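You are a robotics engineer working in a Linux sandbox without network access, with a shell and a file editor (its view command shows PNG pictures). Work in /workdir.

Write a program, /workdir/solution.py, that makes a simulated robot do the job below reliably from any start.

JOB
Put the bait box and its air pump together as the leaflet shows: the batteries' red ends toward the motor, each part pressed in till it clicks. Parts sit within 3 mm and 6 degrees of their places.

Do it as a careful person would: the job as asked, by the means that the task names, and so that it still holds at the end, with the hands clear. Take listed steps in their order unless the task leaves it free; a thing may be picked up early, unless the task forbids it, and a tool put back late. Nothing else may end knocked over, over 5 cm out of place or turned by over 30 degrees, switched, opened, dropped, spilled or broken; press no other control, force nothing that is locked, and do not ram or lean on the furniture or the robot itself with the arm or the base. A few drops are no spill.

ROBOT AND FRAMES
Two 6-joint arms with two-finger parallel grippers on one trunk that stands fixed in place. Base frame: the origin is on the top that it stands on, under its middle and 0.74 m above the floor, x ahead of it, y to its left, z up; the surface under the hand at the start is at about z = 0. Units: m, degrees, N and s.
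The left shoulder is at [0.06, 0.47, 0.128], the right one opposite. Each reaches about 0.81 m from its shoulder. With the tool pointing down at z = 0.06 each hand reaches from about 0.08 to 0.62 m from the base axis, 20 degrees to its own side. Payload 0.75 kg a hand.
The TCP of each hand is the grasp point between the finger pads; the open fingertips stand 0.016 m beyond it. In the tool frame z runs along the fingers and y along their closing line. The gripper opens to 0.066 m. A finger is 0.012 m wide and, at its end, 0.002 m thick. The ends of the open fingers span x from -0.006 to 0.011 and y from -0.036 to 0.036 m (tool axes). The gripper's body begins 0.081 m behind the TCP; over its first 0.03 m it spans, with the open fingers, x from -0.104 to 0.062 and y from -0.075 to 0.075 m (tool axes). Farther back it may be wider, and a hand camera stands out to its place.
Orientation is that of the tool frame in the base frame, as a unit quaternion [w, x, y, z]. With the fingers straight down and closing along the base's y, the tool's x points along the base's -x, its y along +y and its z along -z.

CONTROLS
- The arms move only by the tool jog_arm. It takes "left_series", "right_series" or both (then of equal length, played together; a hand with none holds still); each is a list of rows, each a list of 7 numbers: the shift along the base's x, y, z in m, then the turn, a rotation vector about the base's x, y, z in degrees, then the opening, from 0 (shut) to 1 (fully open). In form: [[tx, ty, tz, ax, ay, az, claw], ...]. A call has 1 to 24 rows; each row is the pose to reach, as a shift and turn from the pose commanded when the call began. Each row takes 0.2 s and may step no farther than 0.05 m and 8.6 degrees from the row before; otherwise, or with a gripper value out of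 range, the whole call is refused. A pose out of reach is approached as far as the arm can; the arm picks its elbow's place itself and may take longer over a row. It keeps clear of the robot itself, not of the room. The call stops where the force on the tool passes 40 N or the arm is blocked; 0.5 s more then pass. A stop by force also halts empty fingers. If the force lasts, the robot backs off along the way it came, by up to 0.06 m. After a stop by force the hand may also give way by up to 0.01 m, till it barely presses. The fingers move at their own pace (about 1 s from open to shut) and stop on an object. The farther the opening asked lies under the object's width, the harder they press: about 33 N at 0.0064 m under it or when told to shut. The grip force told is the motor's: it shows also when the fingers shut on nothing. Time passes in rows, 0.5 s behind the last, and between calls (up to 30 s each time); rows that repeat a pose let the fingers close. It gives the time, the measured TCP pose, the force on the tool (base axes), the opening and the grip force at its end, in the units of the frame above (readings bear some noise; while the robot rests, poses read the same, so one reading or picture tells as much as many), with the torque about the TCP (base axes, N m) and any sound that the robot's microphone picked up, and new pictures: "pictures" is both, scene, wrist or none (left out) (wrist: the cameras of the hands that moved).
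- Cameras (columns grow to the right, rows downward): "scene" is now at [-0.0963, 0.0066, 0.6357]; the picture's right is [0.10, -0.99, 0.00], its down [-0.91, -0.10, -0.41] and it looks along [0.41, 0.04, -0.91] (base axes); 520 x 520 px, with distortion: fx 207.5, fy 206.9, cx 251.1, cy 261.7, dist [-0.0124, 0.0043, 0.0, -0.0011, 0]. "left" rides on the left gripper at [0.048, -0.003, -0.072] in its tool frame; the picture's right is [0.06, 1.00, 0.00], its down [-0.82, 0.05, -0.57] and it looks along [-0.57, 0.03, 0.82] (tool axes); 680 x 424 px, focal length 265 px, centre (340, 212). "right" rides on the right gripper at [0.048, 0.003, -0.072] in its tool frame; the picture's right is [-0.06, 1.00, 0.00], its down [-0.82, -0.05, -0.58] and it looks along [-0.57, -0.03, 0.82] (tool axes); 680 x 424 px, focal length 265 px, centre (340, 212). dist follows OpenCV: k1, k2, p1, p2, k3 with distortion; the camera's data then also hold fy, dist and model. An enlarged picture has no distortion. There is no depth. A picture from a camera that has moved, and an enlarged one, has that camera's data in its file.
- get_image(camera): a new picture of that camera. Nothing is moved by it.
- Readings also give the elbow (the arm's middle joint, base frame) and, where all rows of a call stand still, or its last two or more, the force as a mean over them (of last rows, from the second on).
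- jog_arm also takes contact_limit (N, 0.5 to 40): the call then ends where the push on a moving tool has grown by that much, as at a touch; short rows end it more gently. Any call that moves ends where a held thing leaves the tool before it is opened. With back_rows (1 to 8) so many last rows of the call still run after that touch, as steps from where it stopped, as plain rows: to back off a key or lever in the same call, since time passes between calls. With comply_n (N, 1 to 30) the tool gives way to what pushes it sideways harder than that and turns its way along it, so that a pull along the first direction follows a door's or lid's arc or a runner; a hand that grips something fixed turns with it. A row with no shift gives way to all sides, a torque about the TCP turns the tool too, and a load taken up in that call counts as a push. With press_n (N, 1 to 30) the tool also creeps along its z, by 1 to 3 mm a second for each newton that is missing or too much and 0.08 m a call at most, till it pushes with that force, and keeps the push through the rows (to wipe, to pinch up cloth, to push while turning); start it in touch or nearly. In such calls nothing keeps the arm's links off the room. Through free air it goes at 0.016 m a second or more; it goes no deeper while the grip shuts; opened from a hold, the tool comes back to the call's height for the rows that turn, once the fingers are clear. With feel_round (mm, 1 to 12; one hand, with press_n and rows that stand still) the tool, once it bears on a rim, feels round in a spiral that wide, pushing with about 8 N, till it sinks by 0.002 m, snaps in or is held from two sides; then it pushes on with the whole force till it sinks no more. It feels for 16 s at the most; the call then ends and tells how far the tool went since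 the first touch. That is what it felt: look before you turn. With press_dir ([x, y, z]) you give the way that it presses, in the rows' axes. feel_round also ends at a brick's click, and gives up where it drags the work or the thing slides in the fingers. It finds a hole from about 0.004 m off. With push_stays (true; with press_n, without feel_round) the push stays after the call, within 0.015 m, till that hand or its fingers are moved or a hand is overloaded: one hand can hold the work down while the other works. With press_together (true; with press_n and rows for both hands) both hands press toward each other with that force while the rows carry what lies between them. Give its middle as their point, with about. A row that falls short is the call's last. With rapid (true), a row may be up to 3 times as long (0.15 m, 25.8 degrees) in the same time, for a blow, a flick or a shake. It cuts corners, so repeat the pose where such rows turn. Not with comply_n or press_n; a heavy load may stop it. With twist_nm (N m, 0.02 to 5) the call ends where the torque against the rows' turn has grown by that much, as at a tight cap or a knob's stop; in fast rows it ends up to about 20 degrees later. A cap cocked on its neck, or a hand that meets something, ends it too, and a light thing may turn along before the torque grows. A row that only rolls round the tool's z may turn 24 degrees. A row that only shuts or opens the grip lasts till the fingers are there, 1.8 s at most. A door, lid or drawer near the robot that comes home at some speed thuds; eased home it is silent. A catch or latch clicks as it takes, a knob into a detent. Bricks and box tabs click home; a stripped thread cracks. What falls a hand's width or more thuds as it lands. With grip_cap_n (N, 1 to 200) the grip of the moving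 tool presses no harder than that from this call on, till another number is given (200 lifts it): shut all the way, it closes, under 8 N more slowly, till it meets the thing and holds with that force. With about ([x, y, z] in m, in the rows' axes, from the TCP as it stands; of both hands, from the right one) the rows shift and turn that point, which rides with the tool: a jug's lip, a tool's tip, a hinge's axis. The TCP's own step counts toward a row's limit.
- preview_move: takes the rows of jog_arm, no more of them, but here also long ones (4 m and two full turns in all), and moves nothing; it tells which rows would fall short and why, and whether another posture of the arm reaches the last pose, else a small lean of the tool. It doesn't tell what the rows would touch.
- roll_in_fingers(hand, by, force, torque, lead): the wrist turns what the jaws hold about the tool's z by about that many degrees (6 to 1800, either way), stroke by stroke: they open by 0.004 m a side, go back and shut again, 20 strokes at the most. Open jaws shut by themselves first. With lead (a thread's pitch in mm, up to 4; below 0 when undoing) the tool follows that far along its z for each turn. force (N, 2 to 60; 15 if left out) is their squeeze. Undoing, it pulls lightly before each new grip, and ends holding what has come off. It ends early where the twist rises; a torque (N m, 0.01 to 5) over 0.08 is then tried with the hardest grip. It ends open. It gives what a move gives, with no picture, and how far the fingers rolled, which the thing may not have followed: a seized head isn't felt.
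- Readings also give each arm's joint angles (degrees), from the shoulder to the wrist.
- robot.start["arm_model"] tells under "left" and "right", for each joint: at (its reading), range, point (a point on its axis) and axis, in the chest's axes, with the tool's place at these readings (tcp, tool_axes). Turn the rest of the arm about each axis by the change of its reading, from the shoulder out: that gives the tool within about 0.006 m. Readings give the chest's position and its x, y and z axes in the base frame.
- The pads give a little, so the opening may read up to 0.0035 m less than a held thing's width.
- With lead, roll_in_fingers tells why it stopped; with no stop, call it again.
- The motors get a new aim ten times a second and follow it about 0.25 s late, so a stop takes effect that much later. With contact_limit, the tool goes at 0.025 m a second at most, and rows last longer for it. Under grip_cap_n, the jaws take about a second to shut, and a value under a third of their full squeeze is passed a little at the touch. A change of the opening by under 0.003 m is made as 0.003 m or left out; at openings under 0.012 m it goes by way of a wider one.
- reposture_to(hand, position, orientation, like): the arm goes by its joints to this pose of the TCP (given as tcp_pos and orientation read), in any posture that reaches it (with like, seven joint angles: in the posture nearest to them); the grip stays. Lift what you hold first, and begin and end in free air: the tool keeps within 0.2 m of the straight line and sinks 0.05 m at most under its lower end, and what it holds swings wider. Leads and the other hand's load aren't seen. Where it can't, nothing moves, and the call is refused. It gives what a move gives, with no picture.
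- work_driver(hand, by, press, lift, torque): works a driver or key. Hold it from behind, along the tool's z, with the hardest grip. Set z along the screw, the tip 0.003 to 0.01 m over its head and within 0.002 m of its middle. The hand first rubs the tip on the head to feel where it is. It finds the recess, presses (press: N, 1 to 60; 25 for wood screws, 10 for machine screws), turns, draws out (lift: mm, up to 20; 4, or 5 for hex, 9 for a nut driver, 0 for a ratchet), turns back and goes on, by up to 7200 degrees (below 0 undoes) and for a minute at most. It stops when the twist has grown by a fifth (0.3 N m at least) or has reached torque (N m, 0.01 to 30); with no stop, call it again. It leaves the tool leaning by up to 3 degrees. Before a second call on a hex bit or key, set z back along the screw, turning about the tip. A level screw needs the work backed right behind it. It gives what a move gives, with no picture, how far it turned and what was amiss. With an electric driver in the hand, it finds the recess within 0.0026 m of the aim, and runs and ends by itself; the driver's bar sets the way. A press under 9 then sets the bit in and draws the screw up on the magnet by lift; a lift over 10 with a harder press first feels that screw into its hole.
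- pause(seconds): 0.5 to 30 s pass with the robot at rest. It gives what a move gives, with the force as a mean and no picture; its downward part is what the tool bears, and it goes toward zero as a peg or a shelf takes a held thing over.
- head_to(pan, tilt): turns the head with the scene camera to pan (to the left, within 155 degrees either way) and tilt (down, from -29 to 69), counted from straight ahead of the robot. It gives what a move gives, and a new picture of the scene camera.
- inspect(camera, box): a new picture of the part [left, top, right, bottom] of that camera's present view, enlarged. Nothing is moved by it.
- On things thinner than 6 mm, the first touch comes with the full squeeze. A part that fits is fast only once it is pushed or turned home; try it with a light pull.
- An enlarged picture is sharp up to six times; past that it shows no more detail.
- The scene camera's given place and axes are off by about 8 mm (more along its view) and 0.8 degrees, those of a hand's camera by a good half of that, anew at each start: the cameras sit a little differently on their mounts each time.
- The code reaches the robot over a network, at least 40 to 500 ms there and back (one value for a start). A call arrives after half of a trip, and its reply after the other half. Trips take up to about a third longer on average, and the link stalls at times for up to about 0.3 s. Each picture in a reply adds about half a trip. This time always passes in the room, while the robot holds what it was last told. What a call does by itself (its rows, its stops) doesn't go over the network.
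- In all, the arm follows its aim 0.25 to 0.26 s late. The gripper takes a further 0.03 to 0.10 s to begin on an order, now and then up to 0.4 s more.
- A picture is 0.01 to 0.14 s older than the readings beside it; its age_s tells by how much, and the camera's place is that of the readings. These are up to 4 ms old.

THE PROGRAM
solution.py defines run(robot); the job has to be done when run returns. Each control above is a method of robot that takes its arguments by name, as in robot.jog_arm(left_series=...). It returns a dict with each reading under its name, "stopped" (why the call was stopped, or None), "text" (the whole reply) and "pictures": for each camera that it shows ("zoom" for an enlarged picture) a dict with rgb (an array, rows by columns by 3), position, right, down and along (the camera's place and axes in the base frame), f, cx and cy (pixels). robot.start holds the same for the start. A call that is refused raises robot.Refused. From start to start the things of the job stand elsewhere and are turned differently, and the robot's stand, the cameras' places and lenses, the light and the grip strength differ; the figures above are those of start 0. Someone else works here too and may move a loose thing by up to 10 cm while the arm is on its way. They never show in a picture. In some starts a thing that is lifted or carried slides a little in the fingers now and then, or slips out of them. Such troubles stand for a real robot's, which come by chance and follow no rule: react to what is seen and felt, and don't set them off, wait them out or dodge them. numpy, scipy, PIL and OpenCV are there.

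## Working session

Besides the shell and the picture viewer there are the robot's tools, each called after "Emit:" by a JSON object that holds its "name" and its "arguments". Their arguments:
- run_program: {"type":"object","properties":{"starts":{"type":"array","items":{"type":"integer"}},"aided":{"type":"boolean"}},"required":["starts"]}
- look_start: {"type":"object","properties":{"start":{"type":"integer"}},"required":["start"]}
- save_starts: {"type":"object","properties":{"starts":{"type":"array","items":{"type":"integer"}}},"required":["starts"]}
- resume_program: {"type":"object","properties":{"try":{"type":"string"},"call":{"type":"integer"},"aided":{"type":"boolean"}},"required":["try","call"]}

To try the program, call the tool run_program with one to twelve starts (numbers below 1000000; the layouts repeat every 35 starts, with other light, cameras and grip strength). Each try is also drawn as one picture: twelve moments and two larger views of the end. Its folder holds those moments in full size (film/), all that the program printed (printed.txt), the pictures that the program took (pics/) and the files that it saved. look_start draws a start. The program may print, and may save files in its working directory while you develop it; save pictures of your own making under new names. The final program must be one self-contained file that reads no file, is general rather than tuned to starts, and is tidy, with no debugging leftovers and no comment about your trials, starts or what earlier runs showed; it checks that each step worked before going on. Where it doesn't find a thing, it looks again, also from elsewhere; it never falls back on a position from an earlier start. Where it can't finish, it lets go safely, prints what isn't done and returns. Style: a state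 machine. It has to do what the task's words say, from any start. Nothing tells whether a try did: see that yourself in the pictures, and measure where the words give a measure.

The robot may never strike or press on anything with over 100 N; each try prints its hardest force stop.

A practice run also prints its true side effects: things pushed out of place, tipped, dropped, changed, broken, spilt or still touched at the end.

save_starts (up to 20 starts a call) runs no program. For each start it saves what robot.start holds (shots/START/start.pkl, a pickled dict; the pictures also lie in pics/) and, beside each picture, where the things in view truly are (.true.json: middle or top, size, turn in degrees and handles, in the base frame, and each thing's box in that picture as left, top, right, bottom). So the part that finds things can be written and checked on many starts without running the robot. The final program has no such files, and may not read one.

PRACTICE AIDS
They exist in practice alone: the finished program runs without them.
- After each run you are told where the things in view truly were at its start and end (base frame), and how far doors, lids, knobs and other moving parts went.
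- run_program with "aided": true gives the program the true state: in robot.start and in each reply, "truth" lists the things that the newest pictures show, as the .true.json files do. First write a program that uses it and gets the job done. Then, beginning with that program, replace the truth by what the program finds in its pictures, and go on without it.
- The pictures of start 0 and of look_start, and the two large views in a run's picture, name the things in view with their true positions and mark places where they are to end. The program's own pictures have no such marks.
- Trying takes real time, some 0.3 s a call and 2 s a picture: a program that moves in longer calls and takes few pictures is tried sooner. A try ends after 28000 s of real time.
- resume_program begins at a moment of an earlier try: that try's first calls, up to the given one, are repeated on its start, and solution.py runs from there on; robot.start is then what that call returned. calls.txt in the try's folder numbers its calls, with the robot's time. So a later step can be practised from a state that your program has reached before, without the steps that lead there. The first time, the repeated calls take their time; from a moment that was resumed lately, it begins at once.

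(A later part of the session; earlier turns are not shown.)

Emit:
{"name": "run_program", "arguments": {"starts": [0,2,10,15], "aided": true}}

```text
start 0: the program ran to its end; ended at 207 s after 147 calls; force stops 0; side effects: none; picture: runs/011_start0/film.png
truly, at the start (base frame, m): bait box middle [0.191, 0.009, 0.043], turned -178.0 degrees; bait box lid middle [0.264, 0.24, 0.019], turned -22.0 degrees; air pump middle [0.132, -0.223, 0.02], turned 55.0 degrees; battery middle [0.365, 0.028, 0.013], turned 72.0 degrees; battery middle [0.313, -0.291, 0.013], turned 130.0 degrees; battery cover middle [0.503, 0.295, 0.017], turned -48.0 degrees; air pipe middle [0.464, -0.286, 0.077], turned -91.0 degrees; hatch plug middle [0.448, -0.051, 0.015], turned 121.0 degrees; parts stand middle [0.43, -0.235, 0.025], turned -91.0 degrees
truly, at the end (base frame, m): bait box middle [0.184, -0.027, 0.043], turned -170.0 degrees; bait box lid middle [0.184, -0.027, 0.097], turned -170.0 degrees; air pump middle [0.191, -0.065, 0.12], turned -170.0 degrees; battery middle [0.365, 0.028, 0.013], turned 72.0 degrees; battery middle [0.235, -0.014, 0.105], turned -172.0 degrees; battery cover middle [0.424, 0.331, 0.017], turned -47.0 degrees; air pipe middle [0.464, -0.286, 0.077], turned -91.0 degrees; hatch plug middle [0.448, -0.051, 0.015], turned 121.0 degrees; bait box leaflet middle [0.605, -0.036, 0.133], turned -91.0 degrees; parts stand middle [0.43, -0.235, 0.025], turned -91.0 degrees
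TAKE lid left cost 0.0 call 19 [ 0.  0. -1.] hold 1
INSERT lid call 29
  left [-0.98  3.77 -0.34  0.12  0.09  0.05]
TAKE pump right cost 4.8 call 57 [-0.63  0.45 -0.63] hold 17
INSERT pump call 68
  left [ -2.35 -11.79   1.07  -0.06   0.66  -0.32]
NO PLAN battery
TAKE battery right cost 1.7 call 89 [-0.  0. -1.] hold 0
INSERT battery call 103
  left [ 2.35 -3.64 -7.73 -2.16  1.09  2.71]
TAKE cover left cost 1.1 call 131 [ 0.17 -0.19 -0.97] hold 5
Traceback (most recent call last):
  File "solution.py", line 1241, in run
    use(tr.arm); take(cell, thing, tr)
                 ~~~~^^^^^^^^^^^^^^^^^
  File "solution.py", line 1189, in take
    if abs(arm.read('grip_width') - hold.width) > 0.006: raise Trouble('not held')
                                                         ^^^^^^^^^^^^^^^^^^^^^^^^^
<run_path>.Trouble: not held

start 2: the program ran to its end; ended at 443 s after 326 calls; force stops 0; side effects: none; picture: runs/011_start2/film.png
truly, at the start (base frame, m): bait box middle [0.255, 0.043, 0.043], turned -123.0 degrees; bait box lid middle [0.276, 0.313, 0.019], turned 39.0 degrees; air pump middle [0.189, -0.204, 0.02], turned -88.0 degrees; battery middle [0.462, -0.261, 0.013], turned -22.0 degrees; battery middle [0.42, -0.035, 0.013], turned 109.0 degrees; battery cover middle [0.479, 0.332, 0.017], turned 2.0 degrees; air pipe middle [0.361, -0.23, 0.077], turned -92.0 degrees; hatch plug middle [0.467, 0.22, 0.015], turned -70.0 degrees; parts stand middle [0.328, -0.178, 0.025], turned -92.0 degrees; bait box leaflet middle [0.645, 0.032, 0.133], turned -88.0 degrees
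truly, at the end (base frame, m): bait box middle [0.259, 0.01, 0.043], turned -126.0 degrees; bait box lid middle [0.259, 0.01, 0.097], turned -126.0 degrees; air pump middle [0.29, -0.012, 0.12], turned -126.0 degrees; battery middle [0.287, -0.016, 0.115], turned -127.0 degrees; battery middle [0.326, 0.036, 0.127], turned -133.0 degrees; battery cover middle [0.322, 0.029, 0.139], turned 55.0 degrees; air pipe middle [0.18, 0.014, 0.056], turned -107.0 degrees; hatch plug middle [0.284, 0.093, 0.107], turned -158.0 degrees; parts stand middle [0.326, -0.18, 0.025], turned -92.0 degrees
TAKE lid left cost 0.0 call 19 [ 0. -0. -1.] hold 0
INSERT lid call 32
  left [ 3.29  5.72 -0.35  0.67 -0.01  0.05]
TAKE pump right cost 4.3 call 59 [ 0.71  0.02 -0.71] hold 19
INSERT pump call 73
  left [-0.97  3.42  0.66 -0.22  0.17  1.08]
TAKE battery right cost 4.3 call 93 [-0.46  0.19 -0.87] hold 7
INSERT battery call 111
  left [-9.97 -0.66 -1.   -0.32  5.04 -0.61]
TAKE battery left cost 5.8 call 143 [ 0.09 -0.25 -0.97] hold 3
INSERT battery call 158
  left [ 2.33  4.55 18.34  3.94 -0.59 -0.61]
TAKE cover left cost 0.4 call 188 [-0.26 -0.01 -0.97] hold 2
INSERT cover call 203
  left [ 0.59  2.88 20.1  -0.75 -5.08  0.82]
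TAKE pipe right cost 3.0 call 226 [-0.04  0.   -1.  ] hold 1
INSERT pipe call 241
  left [-7.52 -1.89  2.14 -0.21  2.64 -0.26]
TAKE plug left cost 0.6 call 286 [-0.01  0.   -1.  ] hold 11
INSERT plug call 296
  left [ 0.32  1.47  6.97 -0.41 -1.08 -0.25]

start 10: the program ran to its end; ended at 490 s after 265 calls; force stops 0; side effects: none; picture: runs/011_start10/film.png
truly, at the start (base frame, m): bait box middle [0.175, -0.002, 0.043], turned -86.0 degrees; bait box lid middle [0.396, 0.105, 0.019], turned 78.0 degrees; air pump middle [0.123, -0.225, 0.02], turned 54.0 degrees; battery middle [0.373, -0.325, 0.013], turned -98.0 degrees; battery middle [0.404, -0.242, 0.013], turned 159.0 degrees; battery cover middle [0.513, 0.267, 0.017], turned 175.0 degrees; air pipe middle [0.468, -0.168, 0.077], turned -80.0 degrees; hatch plug middle [0.401, 0.404, 0.015], turned 164.0 degrees; parts stand middle [0.424, -0.125, 0.025], turned -80.0 degrees; bait box leaflet middle [0.636, 0.003, 0.133], turned -87.0 degrees
truly, at the end (base frame, m): bait box middle [0.172, -0.026, 0.043], turned -86.0 degrees; bait box lid middle [0.172, -0.026, 0.097], turned -86.0 degrees; air pump middle [0.21, -0.024, 0.12], turned -86.0 degrees; battery middle [0.211, -0.029, 0.117], turned -86.0 degrees; battery middle [0.207, 0.026, 0.125], turned -86.0 degrees; battery cover middle [0.213, 0.022, 0.135], turned 99.0 degrees; air pipe middle [0.468, -0.168, 0.077], turned -80.0 degrees; hatch plug middle [0.146, 0.05, 0.107], turned 152.0 degrees; parts stand middle [0.424, -0.125, 0.025], turned -80.0 degrees
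TAKE lid left cost 0.3 call 19 [ 0. -0. -1.] hold 0
INSERT lid call 30
  left [ 5.71  0.64  0.8   0.64 -0.28 -0.07]
TAKE pump right cost 5.8 call 57 [-0.57  0.41 -0.71] hold 19
PUT pump call 68
TAKE pump right cost 0.0 call 78 [-0.  0. -1.] hold 1
INSERT pump call 88
  left [-0.38  0.5   0.76  0.22  0.14  0.16]
TAKE battery right cost 1.8 call 116 [-0. -0. -1.] hold 1
INSERT battery call 126
  left [-1.67 -0.16 -0.54  1.61  5.97 -0.07]
TAKE battery right cost 3.9 call 151 [ 0.47 -0.18 -0.87] hold 7
INSERT battery call 165
  left [-11.15   3.73  -0.57   1.2    4.77   0.05]
TAKE cover left cost 0.1 call 196 [ 0. -0. -1.] hold 1
INSERT cover call 208
  left [ 3.28  0.69 19.67 -1.83 -4.41 -0.2 ]
NO PLAN pipe
TAKE plug left cost 0.6 call 234 [-0. -0. -1.] hold 41
INSERT plug call 244
  left [ 0.6   1.01  7.03 -1.13 -1.07 -0.2 ]

start 15: the program ran to its end; ended at 460 s after 289 calls; force stops 0; side effects: none; picture: runs/011_start15/film.png
truly, at the start (base frame, m): bait box middle [0.296, 0.001, 0.043], turned -90.0 degrees; bait box lid middle [0.306, 0.269, 0.019], turned -167.0 degrees; air pump middle [0.111, -0.232, 0.02], turned -93.0 degrees; battery middle [0.556, -0.247, 0.013], turned 127.0 degrees; battery middle [0.123, -0.046, 0.013], turned -150.0 degrees; battery cover middle [0.417, 0.472, 0.017], turned 140.0 degrees; air pipe middle [0.353, -0.244, 0.077], turned -76.0 degrees; hatch plug middle [0.485, -0.123, 0.015], turned 35.0 degrees; parts stand middle [0.307, -0.204, 0.025], turned -76.0 degrees
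truly, at the end (base frame, m): bait box middle [0.289, 0.012, 0.043], turned -92.0 degrees; bait box lid middle [0.289, 0.012, 0.097], turned -92.0 degrees; air pump middle [0.327, 0.011, 0.12], turned -92.0 degrees; battery middle [0.327, 0.005, 0.115], turned -93.0 degrees; battery middle [0.511, 0.1, 0.015], turned 2.0 degrees; battery cover middle [0.486, 0.093, 0.02], turned -86.0 degrees; air pipe middle [0.353, -0.244, 0.077], turned -76.0 degrees; hatch plug middle [0.265, 0.069, 0.103], turned 66.0 degrees; parts stand middle [0.307, -0.204, 0.025], turned -76.0 degrees
TAKE lid left cost 0.9 call 19 [ 0.06 -0.25 -0.97] hold 2
INSERT lid call 29
  left [ 0.15 -0.13 -1.36  0.02 -0.38 -0.25]
TAKE pump right cost 6.1 call 61 [ 0.71 -0.04 -0.71] hold 19
PUT pump call 78
TAKE pump right cost 0.4 call 89 [-0.26 -0.01 -0.97] hold 3
INSERT pump call 104
  left [ 0.43  0.76  1.21  0.53  0.01 -0.37]
TAKE battery right cost 2.6 call 131 [ 0.16 -0.21 -0.97] hold 2
INSERT battery call 141
  left [-0.88  0.17 -0.68  1.78 -0.17 -0.62]
TAKE battery left cost 1.9 call 171 [-0. -0. -1.] hold 0
INSERT battery call 182
  left [-1.11  7.49 -3.21  2.11 -3.59  1.06]
TAKE cover left cost 0.5 call 210 [-0.2   0.16 -0.97] hold 5
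INSERT cover call 220
  left [ 4.75  7.59 18.19 -4.07 -3.8   0.97]
NO PLAN pipe
TAKE plug right cost 2.1 call 249 [ 0.21  0.15 -0.97] hold 34
INSERT plug call 259
  left [-13.89   1.13   6.27  -0.58   5.48   1.57]
```

```bash
cd /workdir && cut -c1-330 runs/011_start10/log.txt | head -230
```

```text
  TRUTH bait box [175  -2  43] y-86 t0; bait box lid [396 105  19] y78 t0; air pump [ 123 -225   20] y54 t90; battery [ 373 -325   13] y-98 t0; battery [ 404 -242   13] y159 t0; battery cover [513 267  17] y175 t0; air pipe [ 468 -168   77] y-80 t3; hatch plug [401 404  15] y164 t0
  look 1 scene: box 0.98/471 d14.6,0.9 x3; lid 0.89/800 d2.3,0.7 x1; cove 1.00/104 d0.6,0.4 x0
  look 2 scene: box 0.96/492 d1.3,0.1 x0; lid 0.99/688 d3.0,0.1 x0; pump 0.96/708 d2.9,0.4 x0; batt 0.71/160 d3.5,1.3 x1; batt 0.67/152 d3.4,0.6 x0; NO-pipe 0.53/192 d3.1,10.1 x8
  look 3 left: fing 0.97/175 d5.2,0.3 x2; lid 0.97/876 d17.5,1.5 x4; plug 1.00/176 d4.9,0.1 x1; NO-batt 0.38/72 d2.1,0.3 x1; batt 0.60/132 d0.8,0.1 x0; pipe 0.74/292 d2.6,1.9 x1; box 0.85/208 d6.0,0.3 x12
  look 4 left: fing 1.00/180 d0.1,0.1 x0; box 0.90/532 d3.3,0.2 x2; lid 0.98/632 d1.2,0.5 x6; pump 0.91/416 d4.0,0.4 x7; NO-batt 0.33/76 d1.8,0.2 x4; batt 0.62/132 d1.2,0.2 x2; pipe 0.86/120 d2.8,1.1 x1
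  look 5 left: fing 0.98/177 d0.1,0.0 x0; lid 0.98/688 d2.1,0.2 x1; cove 1.00/384 d0.8,0.1 x0; plug 0.98/172 d3.4,0.3 x5
  look 6 right: fing 1.00/180 d10.3,0.2 x8; lid 0.92/620 d12.8,3.2 x1; pump 0.86/412 d1.1,0.1 x0; cove 0.92/352 d3.6,0.0 x1; plug 0.90/108 d0.9,0.2 x0; batt 0.96/212 d1.4,0.2 x1; batt 0.82/188 d0.9,0.0 x0; pipe 0.75/272 d5.3,1.5 x10; box 0.69/160 d0.8,0.1 x0
  look 7 right: fing 0.98/177 d0.2,0.1 x0; box 0.91/508 d0.7,0.3 x1; lid 0.99/568 d2.4,0.2 x4; pump 0.84/428 d1.5,0.2 x2; cove 1.00/176 d2.3,0.0 x0; plug 0.98/228 d1.9,0.1 x1; pipe 0.68/172 d2.3,0.2 x1
  look 8 right: fing 0.95/171 d0.1,0.0 x0; lid 1.00/280 d1.8,0.1 x0; batt 0.86/192 d3.5,0.5 x3; batt 0.84/188 d1.0,0.1 x1; pipe 0.81/292 d3.9,0.2 x4
left [0.7, -0.2, 0.2, -1.4, -0.1, 1.7]
right [0.4, 0.0, -0.0, -2.1, 0.0, -2.2]
TAKE lid left cost 0.3 call 19 [ 0. -0. -1.] hold 0
  look 9 left: lid 0.95/447 d2.8,0.2 x5; cove 1.00/132 d0.7,0.1 x0
  look 10 left: lid 0.98/346 d1.6,0.1 x5; cove 1.00/80 d0.6,0.0 x0
  settle True 1 [ 0.6 -1.5 18.5 -0.2 -0.6  0.1] -> [ 0.6  1.2  0.4 -0.2  0.1  0.2]
  settle True 2 [ 0.6  1.2 20.4 -0.2  0.1  0.2] -> [-0.5  0.1 -1.2  0.2  0.  -0.2]
  width 0.0133 27.4 [3.0, -2.9, 5.4]
  look 11 left: lid 0.97/204 d0.7,0.7 x0; cove 1.00/72 d0.5,0.0 x0
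  in hand [-0.6   0.65 -1.88  0.38 -0.68 -0.39] 0.0133 [0.9, -0.1, -8.7]
INSERT lid call 30
  look 12 left: lid 0.98/206 d0.1,0.2 x0; pump 0.81/140 d3.1,0.2 x2
  look 13 scene: box 0.74/88 d1.6,0.1 x1; lid 0.98/362 d1.7,0.2 x1; pump 0.96/72 d0.2,0.0 x0
  settle True 2 [ 3.5 -1.2 57.3  3.2  3.1 -0.2] -> [-0.3 -0.5  0.8 -0.3  0.  -0.1]
  look 14 left: lid 0.98/206 d0.1,0.1 x0; pump 0.84/164 d1.5,0.1 x2
  look 15 scene: NO-box 0.57/45 d0.6,0.0 x0; lid 0.99/227 d1.5,0.0 x1
  settle True 6 [-0.6  0.7  8.5 -0.2  0.  -0.1] -> [0.4 0.3 0.3 0.1 0.2 0.3]
  above [-0.41  0.25 11.27 -0.16  0.14  0.26]
  call 45 t91 {'press_n': 4, 'press_dir': [0, 0, -1]} stopped: None {} F [1.5, -6.9, 11.0] w 0.0133
  pressed 4 [ 5.41  0.66  2.92  0.16 -1.24  0.09]
  call 46 t94 {'press_n': 8, 'press_dir': [0, 0, -1]} stopped: None {} F [1.2, -4.9, 10.4] w 0.0133
  pressed 8 [ 5.41  0.66  2.92  0.16 -1.24  0.09]
  call 47 t96 {'press_n': 14, 'press_dir': [0, 0, -1]} stopped: None {} F [0.4, -4.6, 16.5] w 0.0133
  pressed 14 [ 5.57  0.59  2.88  0.16 -1.47 -0.02]
  call 48 t98 {'press_n': 20, 'press_dir': [0, 0, -1]} stopped: None {} F [0.0, -1.8, 21.7] w 0.0133
  pressed 20 [ 6.82  0.72  2.59  0.26 -2.28 -0.01]
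  call 49 t100 {'press_n': 28, 'press_dir': [0, 0, -1]} stopped: None {} F [-0.3, -1.3, 33.1] w 0.0136
  pressed 28 [ 9.15  1.17  1.38  0.48 -3.43  0.13]
  look 16 left: lid 0.97/193 d1.8,1.2 x0; pump 0.94/128 d0.2,0.1 x0
  seen [ 8.65  0.77  2.95  0.43 -2.23  0.18]
  call 51 t104 {} stopped: None {'left hand out of reach, approached as far as the arm can': "row 1 (row 1: the arm can't take that pose from this posture; short by 0.0 m and 3.0 degrees)"} F [0.6, -6.1, 1.9] w 0.0246
  look 17 left: lid 0.97/363 d7.1,2.0 x13; pump 0.95/144 d0.6,0.1 x0
  look 18 scene: NO-box 0.13/19 d2.4,0.1 x1; lid 1.00/228 d1.0,0.1 x0
  left [ 5.71  0.64  0.8   0.64 -0.28 -0.07]
  TRUTH bait box [176  -5  43] y-86 t0; bait box lid [176  -5  98] y-86 t0; air pump [ 123 -225   20] y54 t90; battery [ 373 -325   13] y-98 t0; battery [ 404 -242   13] y159 t0; battery cover [513 267  17] y175 t0; air pipe [ 468 -168   77] y-80 t3; hatch plug [401 404  15] y164 t0
TAKE pump right cost 5.8 call 57 [-0.57  0.41 -0.71] hold 19
  look 19 right: box 0.77/320 d7.6,0.4 x11; lid 0.86/220 d2.1,0.7 x9; pump 0.89/754 d1.6,0.1 x1
  look 20 right: box 0.78/188 d3.6,0.2 x5; lid 0.96/104 d0.3,0.1 x0; pump 0.86/586 d0.9,0.1 x1
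  settle True 1 [ 8.4 -6.1 11.   0.1  0.  -0. ] -> [ 0.4 -0.3  0.1  0.2  0.   0.1]
  settle True 1 [11.9 -8.6 14.2  0.2  0.   0.1] -> [ 0.1 -0.  -0.4 -0.2  0.1  0.1]
  width 0.0414 28.0 [1.0, 0.6, 2.7]
  look 21 right: box 0.79/92 d2.4,0.2 x4; lid 0.87/52 d0.5,0.1 x1; pump 0.92/386 d1.0,0.2 x0
  in hand [-0.84 -0.   -0.76  0.1   0.04 -0.12] 0.0414 [-0.3, 0.2, -7.3]
PUT pump call 68
  look 22 right: pump 0.89/373 d0.3,0.2 x0
  look 23 scene: pump 0.85/740 d1.8,0.2 x0
  settle True 2 [ 1.1  0.1 45.1 -0.8  0.7  1.1] -> [-0.6  0.5 -1.4 -0.1 -0.3  0.2]
  call 74 t153 {'press_n': 3, 'press_dir': [0, 0, -1]} stopped: None {} F [0.5, 1.2, 3.2] w 0.0414
  down [-0.24  0.15  2.37 -0.24 -0.13  0.13]
  look 24 right: pump 0.87/703 d3.4,1.1 x1
  put [-0.75 -0.95  0.27  0.08  0.06 -0.9 ]
  TRUTH bait box [176  -5  43] y-86 t0; bait box lid [176  -5  98] y-86 t0; air pump [ 120 -276   28] y-31 t0; battery [ 373 -325   13] y-98 t0; battery [ 404 -242   13] y159 t0; battery cover [513 267  17] y175 t0; air pipe [ 468 -168   77] y-80 t3; hatch plug [401 404  15] y164 t0
TAKE pump right cost 0.0 call 78 [-0.  0. -1.] hold 1
  look 25 right: pump 0.84/817 d1.2,0.6 x1
  look 26 right: pump 0.87/751 d0.8,0.2 x1
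  settle True 1 [ 0.6  0.3 15.9  0.2  0.2 -0.3] -> [ 0.1  0.2 -0.3  0.  -0.1  0.3]
  settle True 1 [ 0.   0.2 19.7  0.  -0.1  0.3] -> [ 0.5  0.6  0.6 -0.1 -0.2  0.1]
  width 0.0393 27.8 [0.4, -0.1, 4.9]
  look 27 right: pump 0.74/522 d0.7,0.4 x0
  in hand [-0.    0.2   0.53 -0.18 -0.22 -0.14] 0.0393 [0.9, 1.9, -8.9]
INSERT pump call 88
  look 28 right: lid 1.00/275 d1.5,0.2 x1; pump 0.84/582 d0.1,0.1 x0; plug 0.97/128 d1.5,0.1 x0
  look 29 scene: NO-box 0.39/68 d6.5,0.1 x6; lid 1.00/310 d1.1,0.1 x0; pump 0.89/616 d0.8,0.1 x1
  settle True 6 [ 3.4  1.4 42.4 -1.3 -1.   0.2] -> [ 0.7 -0.4  1.1  0.3 -0.1  0. ]
  look 30 right: lid 0.98/319 d0.4,0.1 x0; pump 0.85/605 d0.2,0.1 x0; plug 0.97/112 d1.2,0.1 x0
  look 31 scene: NO-box 0.40/62 d6.9,0.1 x6; lid 0.99/273 d0.9,0.1 x0; pump 0.95/635 d1.6,0.1 x1
  settle True 6 [ 1.  -0.7  9.   0.3 -0.   0.1] -> [ 0.3 -0.3 -1.2 -0.   0.1 -0.1]
  above [ 0.33  0.39  6.75 -0.12 -0.02 -0.15]
  call 106 t205 {'press_n': 4, 'press_dir': [0, 0, -1]} stopped: None {} F [0.2, -1.0, 7.9] w 0.0393
  pressed 4 [-2.62  1.4   1.74  0.23  0.77  0.4 ]
  call 107 t208 {'press_n': 8, 'press_dir': [0, 0, -1]} stopped: None {} F [1.2, 2.8, 12.5] w 0.0393
  pressed 8 [-3.02  1.52  1.54  0.23  0.77  0.4 ]
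  call 108 t210 {'press_n': 14, 'press_dir': [0, 0, -1]} stopped: None {} F [1.6, 2.3, 15.7] w 0.0393
  pressed 14 [-3.28  1.68  0.26  0.33  1.01  0.25]
  call 109 t212 {'press_n': 20, 'press_dir': [0, 0, -1]} stopped: None {'heard': 'snap'} F [0.6, 0.1, 23.6] w 0.0393
  TEXT "clock: 212.0\nleft_tcp_pos: [0.3034, 0.4695, 0.2951]\nleft_orientation: [-0.011, -0.01, 0.999, 0.038]\nleft_force: [-0.2, -0.1, -0.3]\nleft_mean force: [0.22, 0.16, 0.12]\nleft_ft_torque: [0.0, 0.0, 0.01]\nleft_grip_width: 0.066\nleft_gripper_force: 0.0\nleft_joint angles: [3.6, -19.6, 0.0, 97.4, -4.4, 103.8, 3.8]\nleft_
  pressed 20 [-3.44  1.59  0.21  0.42  1.41  0.27]
  call 110 t214 {'press_n': 28, 'press_dir': [0, 0, -1]} stopped: None {} F [-1.1, -1.0, 32.4] w 0.0393
  pressed 28 [-5.25  2.55  0.66  0.86  2.12  0.46]
  look 32 right: lid 0.96/303 d3.9,0.8 x6; pump 0.85/582 d1.1,1.6 x0; plug 0.96/104 d0.8,0.1 x0
  seen [-1.    0.36  0.33 -0.05  0.76 -0.21]
  look 33 right: lid 0.91/588 d0.8,0.1 x0; pump 0.87/745 d0.9,0.8 x0; plug 1.00/228 d2.7,0.1 x1
  look 34 scene: NO-box 0.46/57 d3.4,0.1 x2; lid 1.00/381 d0.8,0.1 x2; pump 0.90/666 d0.9,0.2 x0
  left [-0.38  0.5   0.76  0.22  0.14  0.16]
  TRUTH bait box [177  -1  43] y-85 t0; bait box lid [177  -1  97] y-85 t0; air pump [215   2 121] y-85 t0; battery [ 373 -325   13] y-98 t0; battery [ 404 -242   13] y159 t0; battery cover [513 267  17] y175 t0; air pipe [ 468 -168   77] y-80 t3; hatch plug [401 404  15] y164 t0
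TAKE battery right cost 1.8 call 116 [-0. -0. -1.] hold 1
  look 35 right: box 0.96/188 d2.7,0.6 x3; batt 0.89/203 d1.9,0.2 x2; batt 0.95/194 d0.7,0.2 x0; pipe 0.77/92 d0.2,0.0 x0
  look 36 right: batt 0.78/171 d1.0,0.0 x2; batt 0.95/200 d0.6,0.2 x1
  settle True 1 [ 2.5 -0.8 20.9  0.2 -1.2 -0.3] -> [ 0.4 -0.6 -0.8 -0.1  0.1 -0.1]
  settle True 1 [ 0.4 -0.6 19.2 -0.1  0.1 -0.1] -> [ 0.4 -0.1  0.6 -0.1  0.1  0. ]
  width 0.0248 28.0 [0.1, 0.5, 4.4]
  look 37 right: NO-batt 0.59/90 d0.9,0.5 x0; batt 0.98/139 d0.2,0.0 x0
  in hand [ 0.   -0.96 -1.08  0.06  0.03 -0.02] 0.0248 [0.0, 0.6, -6.8]
INSERT battery call 126
  look 38 right: lid 0.98/167 d0.7,0.1 x0; pump 0.75/248 d0.4,0.1 x0; batt 0.61/94 d0.9,0.2 x0
  look 39 scene: NO-box 0.39/58 d3.8,0.0 x1; lid 1.00/372 d0.2,0.0 x0; pump 0.92/789 d0.6,0.1 x0
  settle True 5 [ 2.9  0.7 33.9  0.3 -0.9  0.3] -> [ 0.1  0.8  0.8 -0.2  0.1 -0.1]
  look 40 right: lid 0.96/185 d0.5,0.1 x0; pump 0.79/312 d0.1,0.1 x0; batt 0.60/92 d0.4,0.1 x0
  look 41 scene: NO-box 0.34/56 d3.5,0.0 x1; lid 1.00/365 d0.2,0.0 x0; pump 0.94/663 d0.4,0.1 x0
  settle True 4 [-0.1  0.6  9.3 -0.1  0.  -0.1] -> [-0.2 -0.4  0.8 -0.1 -0.1 -0. ]
  above [ 0.32 -0.   24.77  0.06 -0.07 -0.03]
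  call 141 t264 {'press_n': 4, 'press_dir': [0, 0, -1]} stopped: None {} F [5.1, 12.2, 8.0] w 0.0248
  pressed 4 [-2.46  1.   18.07  0.62  1.2  -0.02]
  call 142 t266 {'press_n': 8, 'press_dir': [0, 0, -1]} stopped: None {} F [3.1, 9.3, 8.6] w 0.0246
  pressed 8 [-1.86  1.19  9.17  0.78  1.35 -0.18]
  call 143 t268 {'press_n': 14, 'press_dir': [0, 0, -1]} stopped: None {} F [2.4, 2.8, 16.5] w 0.0246
  pressed 14 [-2.48  1.25  8.8   1.07  2.23  0.1 ]
  call 144 t270 {'press_n': 20, 'press_dir': [0, 0, -1]} stopped: None {} F [0.3, 0.8, 22.4] w 0.0246
  pressed 20 [-3.42  1.13  6.86  1.51  3.1   0.31]
  call 145 t272 {'press_n': 28, 'press_dir': [0, 0, -1]} stopped: None {'heard': 'snap'} F [0.9, 2.2, 31.0] w 0.023
  TEXT "clock: 272.5\nleft_tcp_pos: [0.3034, 0.4695, 0.2952]\nleft_orientation: [-0.011, -0.011, 0.999, 0.038]\nleft_force: [0.1, 0.1, -0.3]\nleft_mean force: [-0.07, 0.07, -0.22]\nleft_ft_torque: [0.01, 0.02, -0.03]\nleft_grip_width: 0.066\nleft_gripper_force: 0.0\nleft_joint angles: [3.6, -19.6, 0.0, 97.4, -4.4, 103.8, 3.8]\nl
  pressed 28 [-5.05  1.   -4.24  1.63  3.98  0.34]
  look 42 right: lid 0.94/110 d2.7,0.5 x3; pump 0.77/353 d1.0,0.2 x2; NO-batt 0.55/75 d4.1,1.2 x4
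  seen [-2.13 -0.06 -3.75  1.61  4.06 -0.02]
  look 43 right: lid 0.98/345 d2.9,0.1 x21; pump 0.71/531 d1.4,0.3 x18; plug 0.98/220 d3.9,0.2 x8; batt 0.81/168 d3.9,1.9 x7
  look 44 scene: box 0.69/59 d6.9,0.1 x8; lid 0.99/364 d0.8,0.1 x3; pump 0.94/566 d1.3,0.1 x4
  left [-1.67 -0.16 -0.54  1.61  5.97 -0.07]
  TRUTH bait box [176  -2  43] y-85 t0; bait box lid [176  -2  97] y-85 t0; air pump [213   2 120] y-85 t0; battery [214  -4 117] y-85 t9; battery [ 404 -242   13] y159 t0; battery cover [513 267  17] y175 t0; air pipe [ 468 -168   77] y-80 t3; hatch plug [401 404  15] y164 t0
TAKE battery right cost 3.9 call 151 [ 0.47 -0.18 -0.87] hold 7
  look 45 right: batt 0.66/148 d1.6,0.1 x2
  look 46 right: batt 0.61/133 d1.3,0.1 x4
  settle True 1 [-7.   4.3 19.4  0.9 -0.7  0. ] -> [-0.4  0.2 -0.8  0.1 -0.1  0.3]
  settle True 4 [-9.7  3.8 16.5  0.1 -0.1  0.3] -> [ 0.1 -0.  -1.2  0.2  0.1 -0.2]
  width 0.0248 27.4 [-3.4, -4.2, 0.6]
  look 47 right: NO-batt 0.46/62 d0.6,0.5 x0
  in hand [-0.25 -0.19 -0.88 -0.05 -0.02 -0.09] 0.0248 [1.5, 0.3, -7.7]
INSERT battery call 165
  look 48 right: lid 1.00/227 d0.9,0.2 x1; pump 0.93/178 d0.6,0.1 x1; cove 1.00/380 d1.5,0.1 x1; batt 0.73/98 d2.0,0.6 x0
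  look 49 scene: NO-box 0.51/52 d3.8,0.0 x1; lid 1.00/393 d0.1,0.0 x0; pump 0.90/760 d1.1,0.1 x1; batt 0.88/142 d2.5,0.6 x5; batt 1.00/53 d0.7,0.0 x0
  settle True 5 [ 5.7  1.5 37.  -0.4  2.5  0.7] -> [ 0.2  0.4  1.9 -0.1 -0.   0.2]
  look 50 right: lid 0.99/272 d2.1,0.2 x9; pump 0.77/114 d0.9,0.0 x3; cove 1.00/368 d2.7,0.3 x5; batt 0.76/101 d0.2,0.1 x0
  look 51 scene: box 0.61/62 d3.7,0.0 x1; lid 1.00/314 d0.1,0.0 x0; pump 0.96/516 d1.2,0.1 x1; batt 1.00/57 d0.8,0.0 x1
  settle False 8 [ 1.5  0.9 11.4  0.  -0.2  0.3] -> [-0.6  1.1 -0.2  0.1 -0.1  0.6]
  above [-1.18 -0.27 23.78  0.13  0.09  0.61]
  call 185 t338 {'press_n': 4, 'press_dir': [0, 0, -1]} stopped: None {} F [0.1, 1.1, 8.4] w 0.0246
  pressed 4 [-3.61  0.88 17.43  0.58  1.14  0.65]
  call 186 t340 {'press_n': 8, 'press_dir': [0, 0, -1]} stopped: None {} F [0.7, -0.9, 7.5] w 0.0246
  pressed 8 [-3.33  1.55 11.88  0.47  1.25  0.64]
  call 187 t343 {'press_n': 14, 'press_dir': [0, 0, -1]} stopped: None {} F [0.3, -1.6, 15.7] w 0.0246
  pressed 14 [-6.12  2.49  8.93  0.81  2.43  0.52]
  call 188 t345 {'press_n': 20, 'press_dir': [0, 0, -1]} stopped: None {} F [1.9, 0.2, 21.6] w 0.0246
  pressed 20 [-8.43  3.27  8.29  1.2   3.57  0.55]
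  call 189 t347 {'press_n': 28, 'press_dir': [0, 0, -1]} stopped: None {} F [-0.5, -1.4, 25.9] w 0.0216
  pressed 28 [-11.35   3.9   -0.25   1.35   4.83   0.11]
  look 52 right: NO-lid 0.81/218 d9.1,0.3 x32; NO-pump 0.26/18 d3.8,1.0 x8; cove 1.00/316 d2.4,0.1 x2; NO-batt 0.54/28 d3.6,0.1 x4; NO-batt 0.28/22 d2.0,1.9 x1
  seen [-11.15   3.73  -0.57   1.2    4.77   0.05]
  look 53 right: NO-lid 0.01/4 d1.1,0.4 x0; NO-pump 0.00/0 d2.3,0.1 x1; plug 0.96/104 d0.9,0.1 x0; NO-batt 0.06/9 d2.5,0.1 x2; NO-batt 0.03/4 d0.9,0.2 x0; cove 1.00/44 d1.3,0.1 x1
  look 54 scene: NO-box 0.00/0 d0.0,0.0 x0; NO-lid 0.00/0 d0.9,0.1 x0; NO-pump 0.10/29 d3.6,0.4 x5; NO-batt 0.05/9 d5.0,0.4 x5
  left [-11.15   3.73  -0.57   1.2    4.77   0.05]
  TRUTH bait box [167 -24  43] y-84 t0; bait box lid [167 -24  97] y-84 t0; air pump [205 -21 120] y-84 t0; battery [206 -26 117] y-84 t8; battery [200  29 125] y-84 t25; battery cover [513 267  17] y175 t0; air pipe [ 468 -168   77] y-80 t3; hatch plug [401 404  15] y164 t0
TAKE cover left cost 0.1 call 196 [ 0. -0. -1.] hold 1
  look 55 left: cove 1.00/256 d2.0,0.1 x3
  look 56 left: cove 1.00/240 d2.2,0.1 x9
  settle True 1 [ 2.7 -0.  18.7 -0.3 -0.8  0.1] -> [ 0.4  0.5  1.  -0.   0.3  0.1]
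  settle True 3 [ 0.4  0.6 21.  -0.   0.3  0.1] -> [-0.3 -0.4 -0.1  0.2  0.4 -0. ]
  width 0.0389 28.6 [-7.5, 3.0, -0.3]
  look 57 left: cove 1.00/194 d0.5,0.4 x0
  in hand [-0.26  0.15 -0.43 -0.16 -0.52 -0.12] 0.0389 [-0.5, -1.0, -7.0]
INSERT cover call 208
  look 58 left: NO-lid 0.03/4 d0.8,0.1 x0; cove 0.98/188 d0.2,0.2 x0
  look 59 scene: NO-box 0.00/0 d0.0,0.0 x0; NO-lid 0.00/0 d0.1,0.0 x0; NO-pump 0.10/66 d2.8,2.4 x11; cove 0.99/316 d0.8,0.2 x0; NO-batt 0.00/0 d0.0,0.0 x0; NO-batt 0.11/21 d6.6,0.5 x9
  settle True 2 [ 5.3 -1.1 34.4 -2.5  0.5  0.1] -> [ 0.4  0.2 -1.4  0.2  0.1  0.3]
  look 60 left: NO-lid 0.06/10 d0.9,0.1 x0; cove 1.00/191 d0.1,0.1 x0
  look 61 scene: NO-box 0.00/0 d0.0,0.0 x0; NO-lid 0.00/0 d1.0,0.2 x0; NO-pump 0.10/52 d3.6,1.9 x10; cove 0.81/240 d0.5,0.1 x0; NO-batt 0.00/0 d0.0,0.0 x0; NO-batt 0.08/7 d5.0,0.4 x5
  settle False 8 [0.3 0.7 6.6 0.2 0.  0.3] -> [-0.3  1.5 -1.5  0.5  0.  -0. ]
  above [-1.79  0.18 36.52  0.    0.47 -0.02]
  call 224 t406 {'press_n': 4, 'press_dir': [0, 0, -1]} stopped: None {} F [1.6, -9.9, 4.9] w 0.0389
  pressed 4 [ 0.32  0.29 30.1  -0.09 -0.09  0.03]
  call 225 t409 {'press_n': 8, 'press_dir': [0, 0, -1]} stopped: None {} F [0.7, -9.0, 10.2] w 0.0389
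  pressed 8 [ 0.87  0.54 20.26  0.06 -0.58  0.1 ]
  call 226 t411 {'press_n': 14, 'press_dir': [0, 0, -1]} stopped: None {} F [1.8, -6.3, 17.5] w 0.0389
  pressed 14 [ 1.05  0.45 19.71  0.21 -1.4  -0.03]
  call 227 t413 {'press_n': 20, 'press_dir': [0, 0, -1]} stopped: None {} F [-1.8, -1.0, 25.1] w 0.0389
  pressed 20 [ 1.38  0.63 19.68  0.35 -2.05 -0.01]
  call 228 t416 {'press_n': 28, 'press_dir': [0, 0, -1]} stopped: None {} F [-1.9, -2.1, 32.4] w 0.0391
  pressed 28 [ 3.07  1.36 18.63  0.58 -2.95  0.01]
  look 62 left: NO-lid 0.47/82 d3.1,1.0 x2; cove 1.00/194 d1.3,2.8 x1
  seen [ 3.28  0.69 19.67 -1.83 -4.41 -0.2 ]
  look 63 left: NO-lid 0.32/91 d3.1,1.0 x2; NO-pump 0.46/36 d4.1,2.1 x4; NO-cove 0.73/175 d4.7,9.5 x32
  look 64 scene: NO-box 0.00/0 d0.0,0.0 x0; NO-lid 0.01/2 d0.5,0.1 x0; NO-pump 0.29/126 d5.9,1.4 x6; NO-cove 0.36/100 d3.3,7.0 x14
  left [ 3.28  0.69 19.67 -1.83 -4.41 -0.2 ]
  TRUTH bait box [172 -25  43] y-86 t0; bait box lid [172 -25  97] y-86 t0; air pump [210 -22 120] y-86 t0; battery [210 -28 117] y-86 t10; battery [207  27 125] y-86 t24; battery cover [215  27 140] y102 t22; air pipe [ 468 -168   77] y-80 t3; hatch plug [401 404  15] y164 t0
NO PLAN pipe
TAKE plug left cost 0.6 call 234 [-0. -0. -1.] hold 41
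  look 65 left: plug 1.00/179 d0.5,0.0 x0
  look 66 left: plug 1.00/179 d0.6,0.0 x0
  settle True 1 [ 1.3 -1.5 20.9 -0.  -1.  -0.1] -> [ 0.3 -0.4  0.5  0.1 -0.3 -0.1]
  settle True 1 [ 0.3 -0.3 20.5  0.1 -0.3 -0.1] -> [-0.6  0.5 -0.4 -0.1 -0.1 -0. ]
  width 0.0205 28.2 [2.7, -0.4, 5.7]
  look 67 left: plug 1.00/110 d0.9,0.4 x0
  in hand [-0.72  0.09 -1.88 -0.26  0.12 -0.01] 0.0205 [-1.4, -0.3, -6.2]
INSERT plug call 244
  look 68 left: NO-lid 0.06/17 d2.8,0.3 x1; NO-pump 0.52/93 d5.1,1.2 x4; plug 0.83/94 d0.4,0.6 x0
  look 69 scene: NO-box 0.00/0 d0.0,0.0 x0; NO-lid 0.00/0 d1.6,0.1 x0; NO-pump 0.37/94 d5.3,1.7 x8; NO-cove 0.40/45 d6.7,1.5 x8
  settle True 2 [ 4.4  2.5 49.3  0.  -2.5  0.2] -> [-0.3 -0.1 -1.9  0.1 -0.1 -0. ]
  look 70 left: NO-lid 0.03/5 d1.4,0.4 x0; NO-cove 0.15/12 d7.6,3.6 x12; plug 0.66/74 d0.3,0.1 x0
  look 71 scene: NO-box 0.00/0 d0.0,0.0 x0; NO-lid 0.01/2 d0.3,0.0 x0; NO-pump 0.44/72 d4.9,1.8 x6; NO-cove 0.33/35 d5.4,3.4 x5
  settle True 2 [-0.3 -0.1  6.2  0.2 -0.  -0.1] -> [ 0.5  0.  -0.8  0.1 -0.  -0. ]
  above [ 0.01  0.54 11.19  0.03  0.08 -0.01]
  call 254 t465 {'press_n': 4, 'press_dir': [0, 0, -1]} stopped: None {} F [0.7, -3.2, 8.5] w 0.0205
  pressed 4 [ 0.65  0.74  6.19  0.03 -0.04 -0.33]
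  call 255 t468 {'press_n': 8, 'press_dir': [0, 0, -1]} stopped: None {} F [0.3, -4.3, 11.1] w 0.0205
  pressed 8 [ 0.65  0.74  6.19  0.03 -0.04 -0.33]
  call 256 t470 {'press_n': 14, 'press_dir': [0, 0, -1]} stopped: None {} F [-0.4, -3.0, 18.6] w 0.0205
  pressed 14 [ 0.87  0.75  6.3   0.02 -0.5  -0.32]
  call 257 t472 {'press_n': 20, 'press_dir': [0, 0, -1]} stopped: None {} F [-0.1, 0.2, 23.6] w 0.0205
  pressed 20 [ 0.94  0.67  6.4   0.02 -0.85 -0.31]
  call 258 t474 {'press_n': 28, 'press_dir': [0, 0, -1]} stopped: None {} F [0.0, -0.5, 32.7] w 0.0207
  pressed 28 [ 2.65  0.95  7.    0.12 -1.65 -0.18]
  look 72 left: NO-lid 0.05/7 d2.7,0.1 x1; plug 0.71/80 d0.5,0.8 x0
  seen [ 2.52  0.67  7.33 -0.7  -1.51 -0.19]
  look 73 left: NO-lid 0.01/3 d1.3,1.3 x0; NO-pump 0.31/68 d4.6,0.8 x2; NO-cove 0.71/157 d6.9,6.9 x34; plug 0.65/113 d4.9,0.9 x2; NO-box 0.00/0 d0.0,0.0 x0
  look 74 scene: NO-lid 0.03/7 d2.8,2.0 x2; NO-pump 0.36/88 d4.3,0.9 x7; cove 0.66/44 d0.7,4.3 x5; NO-box 0.00/0 d0.0,0.0 x0
  left [ 0.6   1.01  7.03 -1.13 -1.07 -0.2 ]
  TRUTH bait box [172 -26  43] y-86 t0; bait box lid [172 -26  97] y-86 t0; air pump [210 -24 120] y-86 t0; battery [211 -29 117] y-86 t10; battery [207  26 125] y-86 t24; battery cover [213  22 135] y99 t16; air pipe [ 468 -168   77] y-80 t3; hatch plug [146  50 107] y152 t0
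```

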